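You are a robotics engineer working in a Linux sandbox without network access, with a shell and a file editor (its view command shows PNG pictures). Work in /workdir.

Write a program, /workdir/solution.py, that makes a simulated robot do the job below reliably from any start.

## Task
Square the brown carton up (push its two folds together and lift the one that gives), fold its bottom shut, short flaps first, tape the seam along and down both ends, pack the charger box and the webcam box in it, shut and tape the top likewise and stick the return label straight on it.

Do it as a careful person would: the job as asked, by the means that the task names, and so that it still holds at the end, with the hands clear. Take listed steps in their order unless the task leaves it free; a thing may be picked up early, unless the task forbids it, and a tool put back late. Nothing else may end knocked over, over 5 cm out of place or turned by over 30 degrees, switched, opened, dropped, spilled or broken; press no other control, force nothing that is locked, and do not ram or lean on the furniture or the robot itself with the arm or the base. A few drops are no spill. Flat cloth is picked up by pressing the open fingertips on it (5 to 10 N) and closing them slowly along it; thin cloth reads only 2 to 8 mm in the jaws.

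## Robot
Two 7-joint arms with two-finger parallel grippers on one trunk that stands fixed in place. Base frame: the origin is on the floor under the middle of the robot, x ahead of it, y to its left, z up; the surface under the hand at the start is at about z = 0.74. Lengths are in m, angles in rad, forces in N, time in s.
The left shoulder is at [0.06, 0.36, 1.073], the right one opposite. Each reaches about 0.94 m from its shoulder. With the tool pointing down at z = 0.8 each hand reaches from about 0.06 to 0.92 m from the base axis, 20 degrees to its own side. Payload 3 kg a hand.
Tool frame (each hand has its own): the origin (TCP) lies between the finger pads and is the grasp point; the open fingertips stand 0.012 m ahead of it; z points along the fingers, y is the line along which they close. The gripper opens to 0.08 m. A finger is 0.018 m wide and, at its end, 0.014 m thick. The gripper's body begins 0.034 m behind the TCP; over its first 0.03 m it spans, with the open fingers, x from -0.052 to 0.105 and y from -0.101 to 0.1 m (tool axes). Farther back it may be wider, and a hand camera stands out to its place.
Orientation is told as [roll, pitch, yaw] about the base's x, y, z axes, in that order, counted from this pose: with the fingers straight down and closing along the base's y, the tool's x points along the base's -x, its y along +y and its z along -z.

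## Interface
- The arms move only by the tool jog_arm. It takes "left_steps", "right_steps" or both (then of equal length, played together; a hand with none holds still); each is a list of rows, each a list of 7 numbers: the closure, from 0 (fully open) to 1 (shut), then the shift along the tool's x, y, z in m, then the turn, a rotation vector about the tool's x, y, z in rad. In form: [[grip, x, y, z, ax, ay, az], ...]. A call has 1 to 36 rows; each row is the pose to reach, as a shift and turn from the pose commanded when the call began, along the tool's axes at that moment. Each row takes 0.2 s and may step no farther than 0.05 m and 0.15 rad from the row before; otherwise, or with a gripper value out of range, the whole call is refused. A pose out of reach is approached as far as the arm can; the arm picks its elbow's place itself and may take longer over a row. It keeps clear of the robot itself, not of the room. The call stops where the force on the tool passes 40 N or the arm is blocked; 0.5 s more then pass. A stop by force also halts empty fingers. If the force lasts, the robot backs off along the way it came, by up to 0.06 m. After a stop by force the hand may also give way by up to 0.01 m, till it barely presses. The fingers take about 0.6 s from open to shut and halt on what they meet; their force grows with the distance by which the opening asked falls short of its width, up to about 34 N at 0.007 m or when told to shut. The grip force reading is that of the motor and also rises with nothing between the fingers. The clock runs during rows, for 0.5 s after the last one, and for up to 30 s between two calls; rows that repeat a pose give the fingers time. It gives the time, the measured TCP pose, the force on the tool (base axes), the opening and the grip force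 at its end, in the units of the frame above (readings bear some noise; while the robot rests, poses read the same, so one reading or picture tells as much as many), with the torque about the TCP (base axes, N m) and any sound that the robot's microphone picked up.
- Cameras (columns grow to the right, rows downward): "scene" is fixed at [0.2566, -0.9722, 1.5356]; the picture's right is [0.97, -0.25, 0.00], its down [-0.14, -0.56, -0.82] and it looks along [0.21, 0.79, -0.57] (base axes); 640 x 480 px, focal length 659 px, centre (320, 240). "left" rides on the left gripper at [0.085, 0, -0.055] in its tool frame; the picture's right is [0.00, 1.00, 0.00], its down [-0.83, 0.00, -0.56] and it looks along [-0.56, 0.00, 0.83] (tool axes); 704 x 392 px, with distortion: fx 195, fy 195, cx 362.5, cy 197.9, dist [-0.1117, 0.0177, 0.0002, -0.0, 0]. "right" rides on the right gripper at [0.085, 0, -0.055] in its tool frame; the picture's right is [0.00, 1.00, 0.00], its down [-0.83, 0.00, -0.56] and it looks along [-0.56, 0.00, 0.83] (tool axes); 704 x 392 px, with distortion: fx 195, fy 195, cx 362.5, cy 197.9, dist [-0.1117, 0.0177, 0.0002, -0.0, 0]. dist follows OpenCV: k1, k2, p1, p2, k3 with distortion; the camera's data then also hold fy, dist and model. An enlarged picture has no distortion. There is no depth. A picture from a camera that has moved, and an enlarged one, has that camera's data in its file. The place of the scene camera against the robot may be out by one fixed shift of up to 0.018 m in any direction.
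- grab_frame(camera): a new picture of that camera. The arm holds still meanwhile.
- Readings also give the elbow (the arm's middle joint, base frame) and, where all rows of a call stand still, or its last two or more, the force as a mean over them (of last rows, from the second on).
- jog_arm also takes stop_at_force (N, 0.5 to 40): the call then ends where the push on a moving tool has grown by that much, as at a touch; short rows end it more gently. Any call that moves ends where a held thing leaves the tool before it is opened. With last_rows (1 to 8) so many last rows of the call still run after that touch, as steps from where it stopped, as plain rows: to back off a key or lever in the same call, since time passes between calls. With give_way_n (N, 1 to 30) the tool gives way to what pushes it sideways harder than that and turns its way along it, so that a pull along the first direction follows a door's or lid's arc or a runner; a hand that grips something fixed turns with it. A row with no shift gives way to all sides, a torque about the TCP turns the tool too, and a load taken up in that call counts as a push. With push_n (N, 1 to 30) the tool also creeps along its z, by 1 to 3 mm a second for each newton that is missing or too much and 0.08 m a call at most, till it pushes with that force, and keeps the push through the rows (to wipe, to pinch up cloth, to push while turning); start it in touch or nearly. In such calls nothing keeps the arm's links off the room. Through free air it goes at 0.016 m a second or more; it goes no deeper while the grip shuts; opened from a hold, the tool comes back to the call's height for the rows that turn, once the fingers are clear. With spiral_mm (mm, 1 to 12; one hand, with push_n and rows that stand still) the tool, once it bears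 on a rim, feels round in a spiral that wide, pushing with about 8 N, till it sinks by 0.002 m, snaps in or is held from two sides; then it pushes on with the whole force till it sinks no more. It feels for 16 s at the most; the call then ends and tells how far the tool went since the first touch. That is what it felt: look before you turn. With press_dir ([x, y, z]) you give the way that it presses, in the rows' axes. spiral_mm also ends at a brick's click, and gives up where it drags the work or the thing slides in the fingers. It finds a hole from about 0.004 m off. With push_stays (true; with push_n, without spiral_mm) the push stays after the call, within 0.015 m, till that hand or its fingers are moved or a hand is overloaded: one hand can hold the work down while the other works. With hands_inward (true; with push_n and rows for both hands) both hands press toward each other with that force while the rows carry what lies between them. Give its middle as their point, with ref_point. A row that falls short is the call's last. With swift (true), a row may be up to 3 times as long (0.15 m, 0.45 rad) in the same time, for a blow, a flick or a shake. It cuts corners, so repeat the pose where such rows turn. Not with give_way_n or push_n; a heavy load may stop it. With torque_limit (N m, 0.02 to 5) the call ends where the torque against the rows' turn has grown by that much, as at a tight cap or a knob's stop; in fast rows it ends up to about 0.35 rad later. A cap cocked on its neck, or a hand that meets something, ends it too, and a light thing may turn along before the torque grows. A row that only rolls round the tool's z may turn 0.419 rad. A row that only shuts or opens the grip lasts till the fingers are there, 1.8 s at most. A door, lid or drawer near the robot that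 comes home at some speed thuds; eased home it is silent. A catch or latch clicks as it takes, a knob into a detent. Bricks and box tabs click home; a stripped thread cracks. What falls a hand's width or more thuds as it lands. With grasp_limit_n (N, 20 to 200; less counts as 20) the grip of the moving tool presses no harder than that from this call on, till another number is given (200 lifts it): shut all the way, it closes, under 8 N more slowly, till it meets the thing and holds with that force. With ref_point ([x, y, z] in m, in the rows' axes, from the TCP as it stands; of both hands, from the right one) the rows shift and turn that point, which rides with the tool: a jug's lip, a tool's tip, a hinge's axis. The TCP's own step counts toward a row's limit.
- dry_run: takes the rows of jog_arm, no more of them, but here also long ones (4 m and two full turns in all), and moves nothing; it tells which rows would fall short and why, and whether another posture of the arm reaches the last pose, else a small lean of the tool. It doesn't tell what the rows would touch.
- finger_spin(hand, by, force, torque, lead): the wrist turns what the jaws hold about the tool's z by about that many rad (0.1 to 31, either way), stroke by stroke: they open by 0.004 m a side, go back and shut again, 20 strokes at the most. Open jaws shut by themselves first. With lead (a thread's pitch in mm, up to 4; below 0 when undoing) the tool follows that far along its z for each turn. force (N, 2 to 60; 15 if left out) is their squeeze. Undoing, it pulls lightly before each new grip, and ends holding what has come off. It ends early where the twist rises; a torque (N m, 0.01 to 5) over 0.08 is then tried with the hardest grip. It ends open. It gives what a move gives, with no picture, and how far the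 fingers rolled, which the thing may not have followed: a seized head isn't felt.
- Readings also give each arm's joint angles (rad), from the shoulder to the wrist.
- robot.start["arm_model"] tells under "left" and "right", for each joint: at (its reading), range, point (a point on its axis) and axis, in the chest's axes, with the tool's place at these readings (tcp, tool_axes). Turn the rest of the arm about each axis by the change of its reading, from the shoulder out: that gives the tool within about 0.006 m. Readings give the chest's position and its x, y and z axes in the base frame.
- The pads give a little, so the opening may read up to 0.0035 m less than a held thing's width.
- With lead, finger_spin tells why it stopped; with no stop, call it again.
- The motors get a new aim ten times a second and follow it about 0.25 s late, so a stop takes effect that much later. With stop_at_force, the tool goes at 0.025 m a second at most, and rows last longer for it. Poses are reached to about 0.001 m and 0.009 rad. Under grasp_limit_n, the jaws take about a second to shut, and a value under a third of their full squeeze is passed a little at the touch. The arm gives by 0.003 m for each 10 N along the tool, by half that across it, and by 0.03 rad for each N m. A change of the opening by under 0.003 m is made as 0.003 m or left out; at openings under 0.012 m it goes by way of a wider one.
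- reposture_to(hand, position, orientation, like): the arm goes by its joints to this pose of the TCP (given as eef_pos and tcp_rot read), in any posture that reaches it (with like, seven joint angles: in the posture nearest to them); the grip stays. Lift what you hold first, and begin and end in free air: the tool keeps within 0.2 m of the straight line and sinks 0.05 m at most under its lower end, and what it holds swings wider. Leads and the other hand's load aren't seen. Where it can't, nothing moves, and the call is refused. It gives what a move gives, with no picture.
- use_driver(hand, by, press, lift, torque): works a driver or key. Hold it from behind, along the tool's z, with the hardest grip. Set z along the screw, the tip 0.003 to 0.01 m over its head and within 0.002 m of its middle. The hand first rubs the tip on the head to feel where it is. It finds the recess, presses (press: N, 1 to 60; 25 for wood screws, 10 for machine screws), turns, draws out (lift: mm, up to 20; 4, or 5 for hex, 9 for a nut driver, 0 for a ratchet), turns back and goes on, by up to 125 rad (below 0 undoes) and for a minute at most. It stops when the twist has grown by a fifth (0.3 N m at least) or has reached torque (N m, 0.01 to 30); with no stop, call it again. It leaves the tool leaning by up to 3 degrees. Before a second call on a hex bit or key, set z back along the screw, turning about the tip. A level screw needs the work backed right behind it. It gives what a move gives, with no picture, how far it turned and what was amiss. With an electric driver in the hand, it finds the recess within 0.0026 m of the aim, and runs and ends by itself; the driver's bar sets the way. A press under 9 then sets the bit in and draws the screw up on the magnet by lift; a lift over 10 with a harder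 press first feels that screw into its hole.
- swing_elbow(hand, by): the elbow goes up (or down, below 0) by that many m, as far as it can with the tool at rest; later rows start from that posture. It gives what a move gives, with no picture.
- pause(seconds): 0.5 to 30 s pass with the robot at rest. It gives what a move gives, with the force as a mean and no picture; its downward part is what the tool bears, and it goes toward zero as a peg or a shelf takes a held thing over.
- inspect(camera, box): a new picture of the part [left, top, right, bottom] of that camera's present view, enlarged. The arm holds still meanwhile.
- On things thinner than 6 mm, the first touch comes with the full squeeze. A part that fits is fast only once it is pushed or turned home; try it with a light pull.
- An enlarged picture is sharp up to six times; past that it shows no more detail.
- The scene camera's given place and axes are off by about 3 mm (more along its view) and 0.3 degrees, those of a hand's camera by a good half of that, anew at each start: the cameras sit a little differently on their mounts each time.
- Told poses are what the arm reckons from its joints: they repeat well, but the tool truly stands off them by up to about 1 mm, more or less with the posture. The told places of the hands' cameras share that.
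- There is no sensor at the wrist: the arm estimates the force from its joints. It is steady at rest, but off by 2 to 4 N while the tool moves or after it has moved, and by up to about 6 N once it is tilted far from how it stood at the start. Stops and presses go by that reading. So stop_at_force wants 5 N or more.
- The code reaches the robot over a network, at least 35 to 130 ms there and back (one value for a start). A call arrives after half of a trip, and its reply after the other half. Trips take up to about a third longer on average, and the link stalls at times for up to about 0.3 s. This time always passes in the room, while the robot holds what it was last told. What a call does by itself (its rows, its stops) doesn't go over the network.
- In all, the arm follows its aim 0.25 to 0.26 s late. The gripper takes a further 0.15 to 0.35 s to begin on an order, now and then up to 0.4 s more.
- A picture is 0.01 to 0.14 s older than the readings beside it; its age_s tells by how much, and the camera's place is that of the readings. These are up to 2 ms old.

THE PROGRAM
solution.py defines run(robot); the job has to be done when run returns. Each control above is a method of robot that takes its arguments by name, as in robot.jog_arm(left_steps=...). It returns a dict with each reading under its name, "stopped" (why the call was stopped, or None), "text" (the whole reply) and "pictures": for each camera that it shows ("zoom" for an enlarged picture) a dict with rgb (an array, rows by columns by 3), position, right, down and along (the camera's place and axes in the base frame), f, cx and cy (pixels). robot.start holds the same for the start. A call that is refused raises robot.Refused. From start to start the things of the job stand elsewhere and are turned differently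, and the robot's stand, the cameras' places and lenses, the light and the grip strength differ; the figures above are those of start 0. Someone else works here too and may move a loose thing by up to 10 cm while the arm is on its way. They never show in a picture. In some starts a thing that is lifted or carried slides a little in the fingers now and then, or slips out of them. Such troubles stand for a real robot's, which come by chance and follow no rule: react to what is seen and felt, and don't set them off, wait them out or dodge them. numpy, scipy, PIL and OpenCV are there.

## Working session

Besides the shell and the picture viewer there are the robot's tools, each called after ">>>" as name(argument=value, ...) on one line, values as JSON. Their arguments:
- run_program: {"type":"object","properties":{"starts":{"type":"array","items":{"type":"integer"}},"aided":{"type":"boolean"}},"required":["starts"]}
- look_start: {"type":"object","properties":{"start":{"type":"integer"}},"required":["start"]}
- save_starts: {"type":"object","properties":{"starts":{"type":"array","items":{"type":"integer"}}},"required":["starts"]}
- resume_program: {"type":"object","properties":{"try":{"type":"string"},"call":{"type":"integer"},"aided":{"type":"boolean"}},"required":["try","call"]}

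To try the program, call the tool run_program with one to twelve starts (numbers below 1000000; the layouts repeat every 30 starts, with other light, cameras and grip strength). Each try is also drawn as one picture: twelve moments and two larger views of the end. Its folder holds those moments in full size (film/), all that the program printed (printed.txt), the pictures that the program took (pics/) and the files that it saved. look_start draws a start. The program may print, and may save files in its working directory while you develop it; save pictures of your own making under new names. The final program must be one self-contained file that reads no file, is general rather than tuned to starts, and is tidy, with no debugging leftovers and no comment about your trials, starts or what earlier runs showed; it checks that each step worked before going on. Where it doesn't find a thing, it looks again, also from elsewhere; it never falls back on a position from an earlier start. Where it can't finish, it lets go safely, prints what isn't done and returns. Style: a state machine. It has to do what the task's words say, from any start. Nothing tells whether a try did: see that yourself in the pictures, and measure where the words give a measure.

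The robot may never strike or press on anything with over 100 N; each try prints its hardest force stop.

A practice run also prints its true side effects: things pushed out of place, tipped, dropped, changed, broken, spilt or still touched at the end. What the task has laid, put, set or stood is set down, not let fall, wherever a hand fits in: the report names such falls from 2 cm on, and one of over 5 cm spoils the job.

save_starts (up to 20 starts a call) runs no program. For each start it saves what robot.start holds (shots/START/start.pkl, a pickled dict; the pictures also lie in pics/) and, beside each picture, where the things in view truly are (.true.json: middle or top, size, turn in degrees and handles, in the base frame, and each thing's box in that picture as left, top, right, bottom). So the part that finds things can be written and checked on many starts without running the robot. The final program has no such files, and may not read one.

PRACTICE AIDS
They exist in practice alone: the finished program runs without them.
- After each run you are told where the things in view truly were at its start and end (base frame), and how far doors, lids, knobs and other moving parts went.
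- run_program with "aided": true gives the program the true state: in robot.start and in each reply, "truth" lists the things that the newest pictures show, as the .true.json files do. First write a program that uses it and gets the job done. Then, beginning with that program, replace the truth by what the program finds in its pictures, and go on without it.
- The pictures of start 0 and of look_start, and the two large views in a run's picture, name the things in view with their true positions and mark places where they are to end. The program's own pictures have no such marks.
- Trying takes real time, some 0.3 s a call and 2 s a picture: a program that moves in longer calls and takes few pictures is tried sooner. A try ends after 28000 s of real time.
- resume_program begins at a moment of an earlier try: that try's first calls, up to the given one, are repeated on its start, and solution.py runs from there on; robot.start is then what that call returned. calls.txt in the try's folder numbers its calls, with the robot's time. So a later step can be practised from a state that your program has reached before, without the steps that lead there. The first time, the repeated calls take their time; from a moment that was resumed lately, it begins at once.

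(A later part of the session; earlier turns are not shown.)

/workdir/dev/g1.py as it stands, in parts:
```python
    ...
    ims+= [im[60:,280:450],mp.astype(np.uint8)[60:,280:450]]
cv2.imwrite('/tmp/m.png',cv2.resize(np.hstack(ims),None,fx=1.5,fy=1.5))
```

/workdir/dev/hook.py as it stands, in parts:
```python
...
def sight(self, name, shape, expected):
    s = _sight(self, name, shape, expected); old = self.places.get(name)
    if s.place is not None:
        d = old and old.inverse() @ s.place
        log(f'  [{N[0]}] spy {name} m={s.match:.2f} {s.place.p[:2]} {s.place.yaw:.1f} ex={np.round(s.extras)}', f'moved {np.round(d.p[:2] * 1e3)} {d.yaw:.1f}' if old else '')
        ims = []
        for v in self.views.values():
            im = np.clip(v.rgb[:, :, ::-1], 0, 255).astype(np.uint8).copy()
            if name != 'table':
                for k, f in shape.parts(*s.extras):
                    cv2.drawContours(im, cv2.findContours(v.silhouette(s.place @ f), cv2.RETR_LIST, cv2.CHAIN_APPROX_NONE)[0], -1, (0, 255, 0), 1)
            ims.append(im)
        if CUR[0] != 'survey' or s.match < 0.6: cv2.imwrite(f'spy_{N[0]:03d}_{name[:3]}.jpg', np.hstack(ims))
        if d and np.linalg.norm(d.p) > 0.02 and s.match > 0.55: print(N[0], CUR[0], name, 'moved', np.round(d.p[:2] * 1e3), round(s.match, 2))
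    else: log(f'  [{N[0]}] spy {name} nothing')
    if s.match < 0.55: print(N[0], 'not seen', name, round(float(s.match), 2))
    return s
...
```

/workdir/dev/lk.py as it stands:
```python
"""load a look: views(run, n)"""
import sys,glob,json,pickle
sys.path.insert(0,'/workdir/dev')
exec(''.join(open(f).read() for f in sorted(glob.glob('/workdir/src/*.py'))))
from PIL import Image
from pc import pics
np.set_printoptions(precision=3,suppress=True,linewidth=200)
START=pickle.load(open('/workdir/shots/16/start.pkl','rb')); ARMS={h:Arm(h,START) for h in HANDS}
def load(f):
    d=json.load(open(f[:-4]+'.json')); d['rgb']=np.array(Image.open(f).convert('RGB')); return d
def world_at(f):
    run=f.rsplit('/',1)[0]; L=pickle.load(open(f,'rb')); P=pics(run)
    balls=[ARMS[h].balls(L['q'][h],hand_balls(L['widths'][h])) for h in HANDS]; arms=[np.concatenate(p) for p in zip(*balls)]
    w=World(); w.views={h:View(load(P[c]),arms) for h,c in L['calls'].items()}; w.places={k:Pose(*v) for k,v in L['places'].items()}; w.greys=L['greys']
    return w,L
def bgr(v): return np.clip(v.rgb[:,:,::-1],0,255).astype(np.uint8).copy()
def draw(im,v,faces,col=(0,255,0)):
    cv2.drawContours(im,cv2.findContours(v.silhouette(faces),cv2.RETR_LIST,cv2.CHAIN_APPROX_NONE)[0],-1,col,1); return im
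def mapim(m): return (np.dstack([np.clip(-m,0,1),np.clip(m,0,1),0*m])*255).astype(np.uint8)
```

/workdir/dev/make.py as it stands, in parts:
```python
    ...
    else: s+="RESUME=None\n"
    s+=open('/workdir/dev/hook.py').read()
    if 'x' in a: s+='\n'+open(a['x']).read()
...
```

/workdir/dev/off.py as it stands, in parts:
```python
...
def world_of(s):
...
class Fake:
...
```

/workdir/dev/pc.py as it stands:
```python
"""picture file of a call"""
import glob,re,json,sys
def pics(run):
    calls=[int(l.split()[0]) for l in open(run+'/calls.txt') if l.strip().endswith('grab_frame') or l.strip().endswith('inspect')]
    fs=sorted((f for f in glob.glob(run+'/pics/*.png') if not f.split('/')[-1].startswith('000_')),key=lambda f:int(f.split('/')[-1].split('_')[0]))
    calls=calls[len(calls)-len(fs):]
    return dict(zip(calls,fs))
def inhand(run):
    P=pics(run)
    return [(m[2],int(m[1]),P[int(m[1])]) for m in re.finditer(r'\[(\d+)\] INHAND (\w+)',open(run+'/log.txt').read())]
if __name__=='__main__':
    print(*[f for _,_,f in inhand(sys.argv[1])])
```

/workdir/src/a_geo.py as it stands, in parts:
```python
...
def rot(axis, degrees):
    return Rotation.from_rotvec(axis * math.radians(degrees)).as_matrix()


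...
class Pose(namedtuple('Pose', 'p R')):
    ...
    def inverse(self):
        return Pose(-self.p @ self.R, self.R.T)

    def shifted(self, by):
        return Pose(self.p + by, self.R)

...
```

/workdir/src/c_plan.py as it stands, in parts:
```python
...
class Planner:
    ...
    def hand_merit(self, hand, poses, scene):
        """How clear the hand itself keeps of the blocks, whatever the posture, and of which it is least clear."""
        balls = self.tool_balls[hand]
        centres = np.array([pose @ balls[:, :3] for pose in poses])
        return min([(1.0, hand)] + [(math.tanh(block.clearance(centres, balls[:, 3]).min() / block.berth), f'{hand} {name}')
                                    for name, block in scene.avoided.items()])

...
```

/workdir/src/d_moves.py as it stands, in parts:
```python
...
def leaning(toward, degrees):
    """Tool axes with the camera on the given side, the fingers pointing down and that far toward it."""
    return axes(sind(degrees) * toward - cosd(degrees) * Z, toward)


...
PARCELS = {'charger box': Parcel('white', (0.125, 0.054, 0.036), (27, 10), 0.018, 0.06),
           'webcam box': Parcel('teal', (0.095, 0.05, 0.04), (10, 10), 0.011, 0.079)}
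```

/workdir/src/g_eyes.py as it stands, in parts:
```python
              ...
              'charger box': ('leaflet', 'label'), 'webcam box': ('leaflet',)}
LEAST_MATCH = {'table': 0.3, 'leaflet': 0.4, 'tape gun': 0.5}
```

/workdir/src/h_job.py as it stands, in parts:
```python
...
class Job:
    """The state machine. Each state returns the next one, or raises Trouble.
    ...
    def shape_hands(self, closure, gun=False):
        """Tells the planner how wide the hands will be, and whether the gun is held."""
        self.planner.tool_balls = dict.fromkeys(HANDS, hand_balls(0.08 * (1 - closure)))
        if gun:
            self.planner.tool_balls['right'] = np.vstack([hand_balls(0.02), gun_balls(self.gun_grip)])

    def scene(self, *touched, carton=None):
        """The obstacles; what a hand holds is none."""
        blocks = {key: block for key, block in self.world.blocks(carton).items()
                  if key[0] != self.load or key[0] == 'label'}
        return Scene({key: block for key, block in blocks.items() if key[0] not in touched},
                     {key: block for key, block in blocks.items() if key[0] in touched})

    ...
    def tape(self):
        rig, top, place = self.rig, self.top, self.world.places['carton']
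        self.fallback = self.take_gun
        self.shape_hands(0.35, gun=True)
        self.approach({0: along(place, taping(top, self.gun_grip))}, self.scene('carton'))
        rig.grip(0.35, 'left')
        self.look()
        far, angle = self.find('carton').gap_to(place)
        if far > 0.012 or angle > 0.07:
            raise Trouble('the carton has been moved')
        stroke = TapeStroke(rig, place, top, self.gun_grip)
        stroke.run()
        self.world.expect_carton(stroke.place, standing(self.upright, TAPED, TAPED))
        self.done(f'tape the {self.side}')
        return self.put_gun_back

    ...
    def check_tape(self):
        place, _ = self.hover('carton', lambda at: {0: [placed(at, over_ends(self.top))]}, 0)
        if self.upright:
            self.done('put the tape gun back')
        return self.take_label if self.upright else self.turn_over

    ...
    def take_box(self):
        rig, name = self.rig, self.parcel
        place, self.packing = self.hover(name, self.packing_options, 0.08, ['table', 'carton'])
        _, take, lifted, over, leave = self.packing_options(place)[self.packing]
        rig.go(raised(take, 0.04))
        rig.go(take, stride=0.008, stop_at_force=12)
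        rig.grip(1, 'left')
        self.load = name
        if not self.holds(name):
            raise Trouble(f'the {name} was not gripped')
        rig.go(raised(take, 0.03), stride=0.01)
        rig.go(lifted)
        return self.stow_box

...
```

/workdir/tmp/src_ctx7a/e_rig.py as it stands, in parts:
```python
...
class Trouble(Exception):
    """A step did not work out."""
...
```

```bash
cd /workdir; python - <<'E'
import sys; sys.path.insert(0,'dev'); from ed import *
sub('src/h_job.py',"if far > 0.012 or angle > 0.07:\n            raise Trouble('the carton has been moved')","if far > 0.02 or angle > 0.08:\n            raise Trouble('the carton has been moved')")
sub('src/g_eyes.py',"'table': 0.3,","'table': 0.35,")
sub('dev/hook.py',"if s.match < 0.55: print","if s.match < LEAST_MATCH.get(name, 0.55): print")
E
cat > /tmp/t.py <<'E'
import sys; ARGS=sys.argv[1:]; sys.argv=sys.argv[:1]
exec(open('/workdir/dev/off.py').read().split("if __name__")[0])
job=Job(Fake(16)); w=job.world
for n in range(30):
    w.places=world_of(n); w.places.pop('carton'); s=f'{n:2d}'
    for name,box in PARCELS.items():
        place=w.places[name]; job.shape_hands(0.08); sc=job.scene(name,'table')
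        def m(turn,lean,roll,up=0):
            toward=rot(Z,turn)@X
            take=place@Pose(-box.offset*toward+(box.size[2]-0.002+up)*Z,rot(toward,roll)@leaning(toward,lean))
            return job.planner.hand_merit('left',[take,take.shifted(0.02*Z)],sc)[0]
        s+=' |'+' '.join(f'{m(t,box.leans[0],0):5.2f}' for t in (0,180))
        if name=='webcam box':
            s+=' l27'+' '.join(f'{m(t,27,0):5.2f}' for t in (0,180))+' roll'+' '.join(f'{max(m(t,10,r) for r in (-12,12)):5.2f}' for t in (0,180))+' up4'+' '.join(f'{m(t,10,0,.004):5.2f}' for t in (0,180))
            d=place.inverse()@w.places['label']; s+=f' {d.p[:2]}'
        w.places.pop(name)
    print(s)
E
python /tmp/t.py
```

```text
 0 | 0.99  1.00 | 0.87 -0.43 l27 0.98 -0.80 roll 0.96 -0.70 up4 0.93 -0.52 [ 0.09 -0.07]
 1 | 1.00  1.00 | 0.55  0.73 l27-0.83  1.00 roll 0.60  0.71 up4 0.76  0.87 [-0.12  0.01]
 2 | 1.00  1.00 |-0.45  0.86 l27-0.80  0.98 roll 0.77  0.99 up4-0.09  0.91 [-0.07 -0.11]
 3 | 0.99  1.00 | 0.40  0.74 l27-0.83  1.00 roll 0.71  0.79 up4 0.62  0.87 [-0.11 -0.04]
 4 | 1.00  1.00 | 0.43 -0.70 l27 0.91 -0.80 roll 0.86 -0.49 up4 0.64 -0.80 [ 0.07 -0.1 ]
 5 | 1.00  0.97 | 0.78  0.68 l27 1.00 -0.83 roll 0.81  0.77 up4 0.89  0.83 [0.14 0.  ]
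 6 | 1.00  0.70 | 0.94  0.95 l27 1.00 -0.32 roll 0.98  0.98 up4 0.97  0.97 [ 0.13 -0.06]
 7 | 1.00  1.00 |-0.33  0.96 l27-0.80  1.00 roll 0.89  1.00 up4 0.03  0.97 [-0.08 -0.11]
 8 | 1.00  1.00 |-0.18 -0.45 l27 0.05 -0.80 roll 0.94  0.85 up4 0.18 -0.09 [ 0.03 -0.13]
 9 | 1.00  0.92 | 0.00 -0.46 l27 0.73 -0.80 roll 0.91  0.01 up4 0.33 -0.54 [ 0.06 -0.11]
10 | 1.00  1.00 | 0.62  0.75 l27-0.83  1.00 roll 0.59  0.70 up4 0.80  0.88 [-0.13  0.01]
11 | 1.00  1.00 |-0.86 -0.86 l27-0.82 -0.82 roll-0.87 -0.87 up4-0.88 -0.88 [-0.02  0.1 ]
12 | 0.37  0.99 |-0.39  0.90 l27-0.80  0.98 roll 0.86  1.00 up4-0.02  0.93 [-0.07 -0.12]
13 | 1.00  1.00 |-0.59  0.76 l27-0.80  0.94 roll 0.02  0.90 up4-0.59  0.83 [-0.07  0.09]
14 | 1.00  1.00 |-0.46 -0.46 l27-0.80 -0.73 roll 0.48  0.48 up4-0.17 -0.17 [-0.01 -0.13]
15 | 1.00  0.97 | 0.24 -0.98 l27 0.19 -0.99 roll 0.25 -0.87 up4 0.24 -0.97 [ 0.06 -0.08]
16 | 0.99  0.93 | 0.56  0.98 l27-0.20  1.00 roll 0.99  1.00 up4 0.72  0.98 [-0.07 -0.15]
17 | 0.37  0.97 | 0.49 -0.37 l27 0.85 -0.80 roll 0.99  0.90 up4 0.68  0.00 [ 0.05 -0.13]
18 | 0.00  0.97 | 1.00  1.00 l27 0.97  1.00 roll 1.00  1.00 up4 1.00  1.00 [-0.15  0.07]
19 | 0.99  0.99 | 0.20  0.99 l27-0.68  1.00 roll 0.97  1.00 up4 0.48  0.99 [-0.09 -0.13]
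20 | 1.00  1.00 |-0.46 -0.01 l27-0.47  0.08 roll 0.72  0.96 up4-0.10  0.32 [-0.01  0.14]
21 | 1.00  0.93 | 0.95  0.94 l27-0.40  1.00 roll 0.97  0.96 up4 0.97  0.97 [-0.14 -0.04]
22 | 1.00  0.87 | 0.49  0.71 l27-0.83  1.00 roll 0.50  0.67 up4 0.73  0.86 [-0.11 -0.03]
23 | 0.39 -0.41 | 0.71  0.44 l27 0.99 -0.83 roll 0.77  0.60 up4 0.86  0.70 [ 0.11 -0.04]
24 | 1.00  1.00 | 0.06 -0.72 l27 0.65 -0.80 roll 0.93 -0.60 up4 0.38 -0.82 [0.06 0.1 ]
25 | 1.00  1.00 | 0.99  0.99 l27 0.83  1.00 roll 0.99  0.99 up4 0.99  1.00 [-0.15 -0.06]
26 | 0.44  0.99 | 0.88  0.87 l27 1.00 -0.76 roll 0.85  0.85 up4 0.94  0.93 [ 0.14 -0.03]
27 | 0.80  0.52 | 1.00  1.00 l27 1.00  1.00 roll 1.00  1.00 up4 1.00  1.00 [0.02 0.23]
28 | 0.99  1.00 |-0.46 -0.10 l27-0.80  0.53 roll 0.65  0.94 up4-0.10  0.25 [-0.05 -0.12]
29 | 0.98  1.00 | 0.71 -0.46 l27 0.97 -0.80 roll 0.98  0.79 up4 0.82 -0.10 [0.07 0.11]
```

```bash
cd /workdir; cat > /tmp/t.py <<'E'
exec(open('/workdir/dev/lk.py').read())
ims=[]
for run in ('runs/051_start32','runs/051_start47','runs/051_start35'):
    row=[]
    for f in sorted(glob.glob(run+'/look_*.pkl')):
        L=pickle.load(open(f,'rb'))
        if L['state'] in ('stow_box',) or (L['state']=='take_label'):
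            w,L=world_at(f); im=bgr(w.views['left'])[:330,140:580].copy(); cv2.putText(im,f[-7:-4],(5,20),0,.7,(0,255,255),2); row.append((L['state'],im))
    ims.append(np.hstack([im for s,im in row if s=='stow_box'][-2:]+[row[-1][1]]))
cv2.imwrite('/tmp/m.png',np.vstack(ims))
E
python /tmp/t.py
```

```text
(no output)
```

View /tmp/m.png

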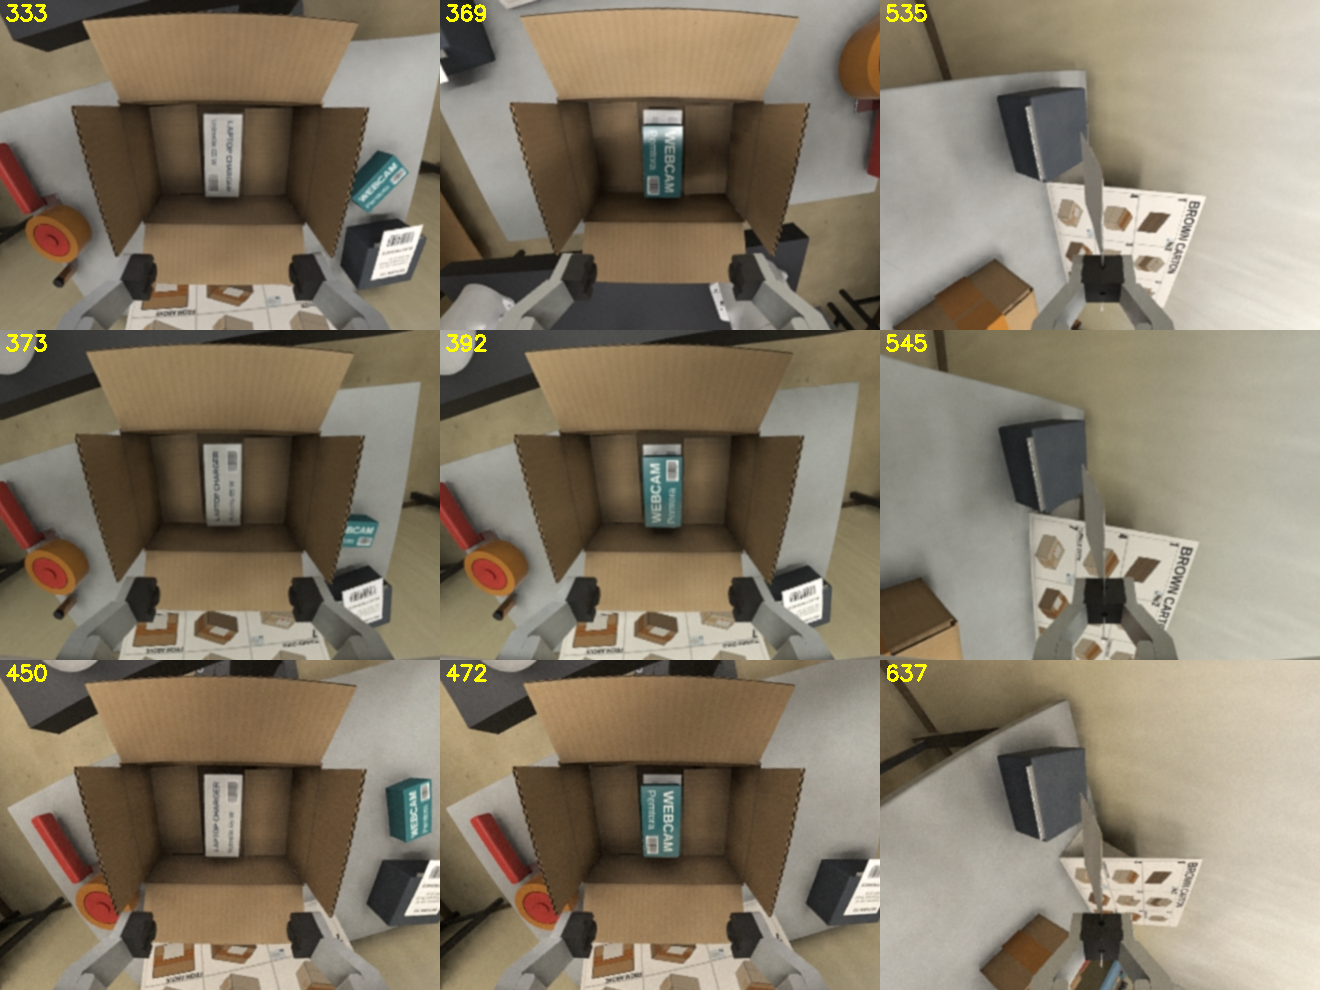

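```bash
cd /workdir; wc -l src/*; ls runs | tail -5; cat dev/states.txt
```

```text
  126 src/a_geo.py
  127 src/b_arm.py
  130 src/c_plan.py
  278 src/d_moves.py
   90 src/e_rig.py
  309 src/f_see.py
  108 src/g_eyes.py
  111 src/g_stroke.py
  697 src/h_job.py
 1976 total
063_start34
064_start33
064_start34
064_start35
064_start47
survey make_room move_gun_aside square check_square stand_up check_standing carry fold_short fold_long take_gun check_grip tape put_gun_back check_tape turn_over check_upright spread take_box stow_box take_label stick_label check_label
```

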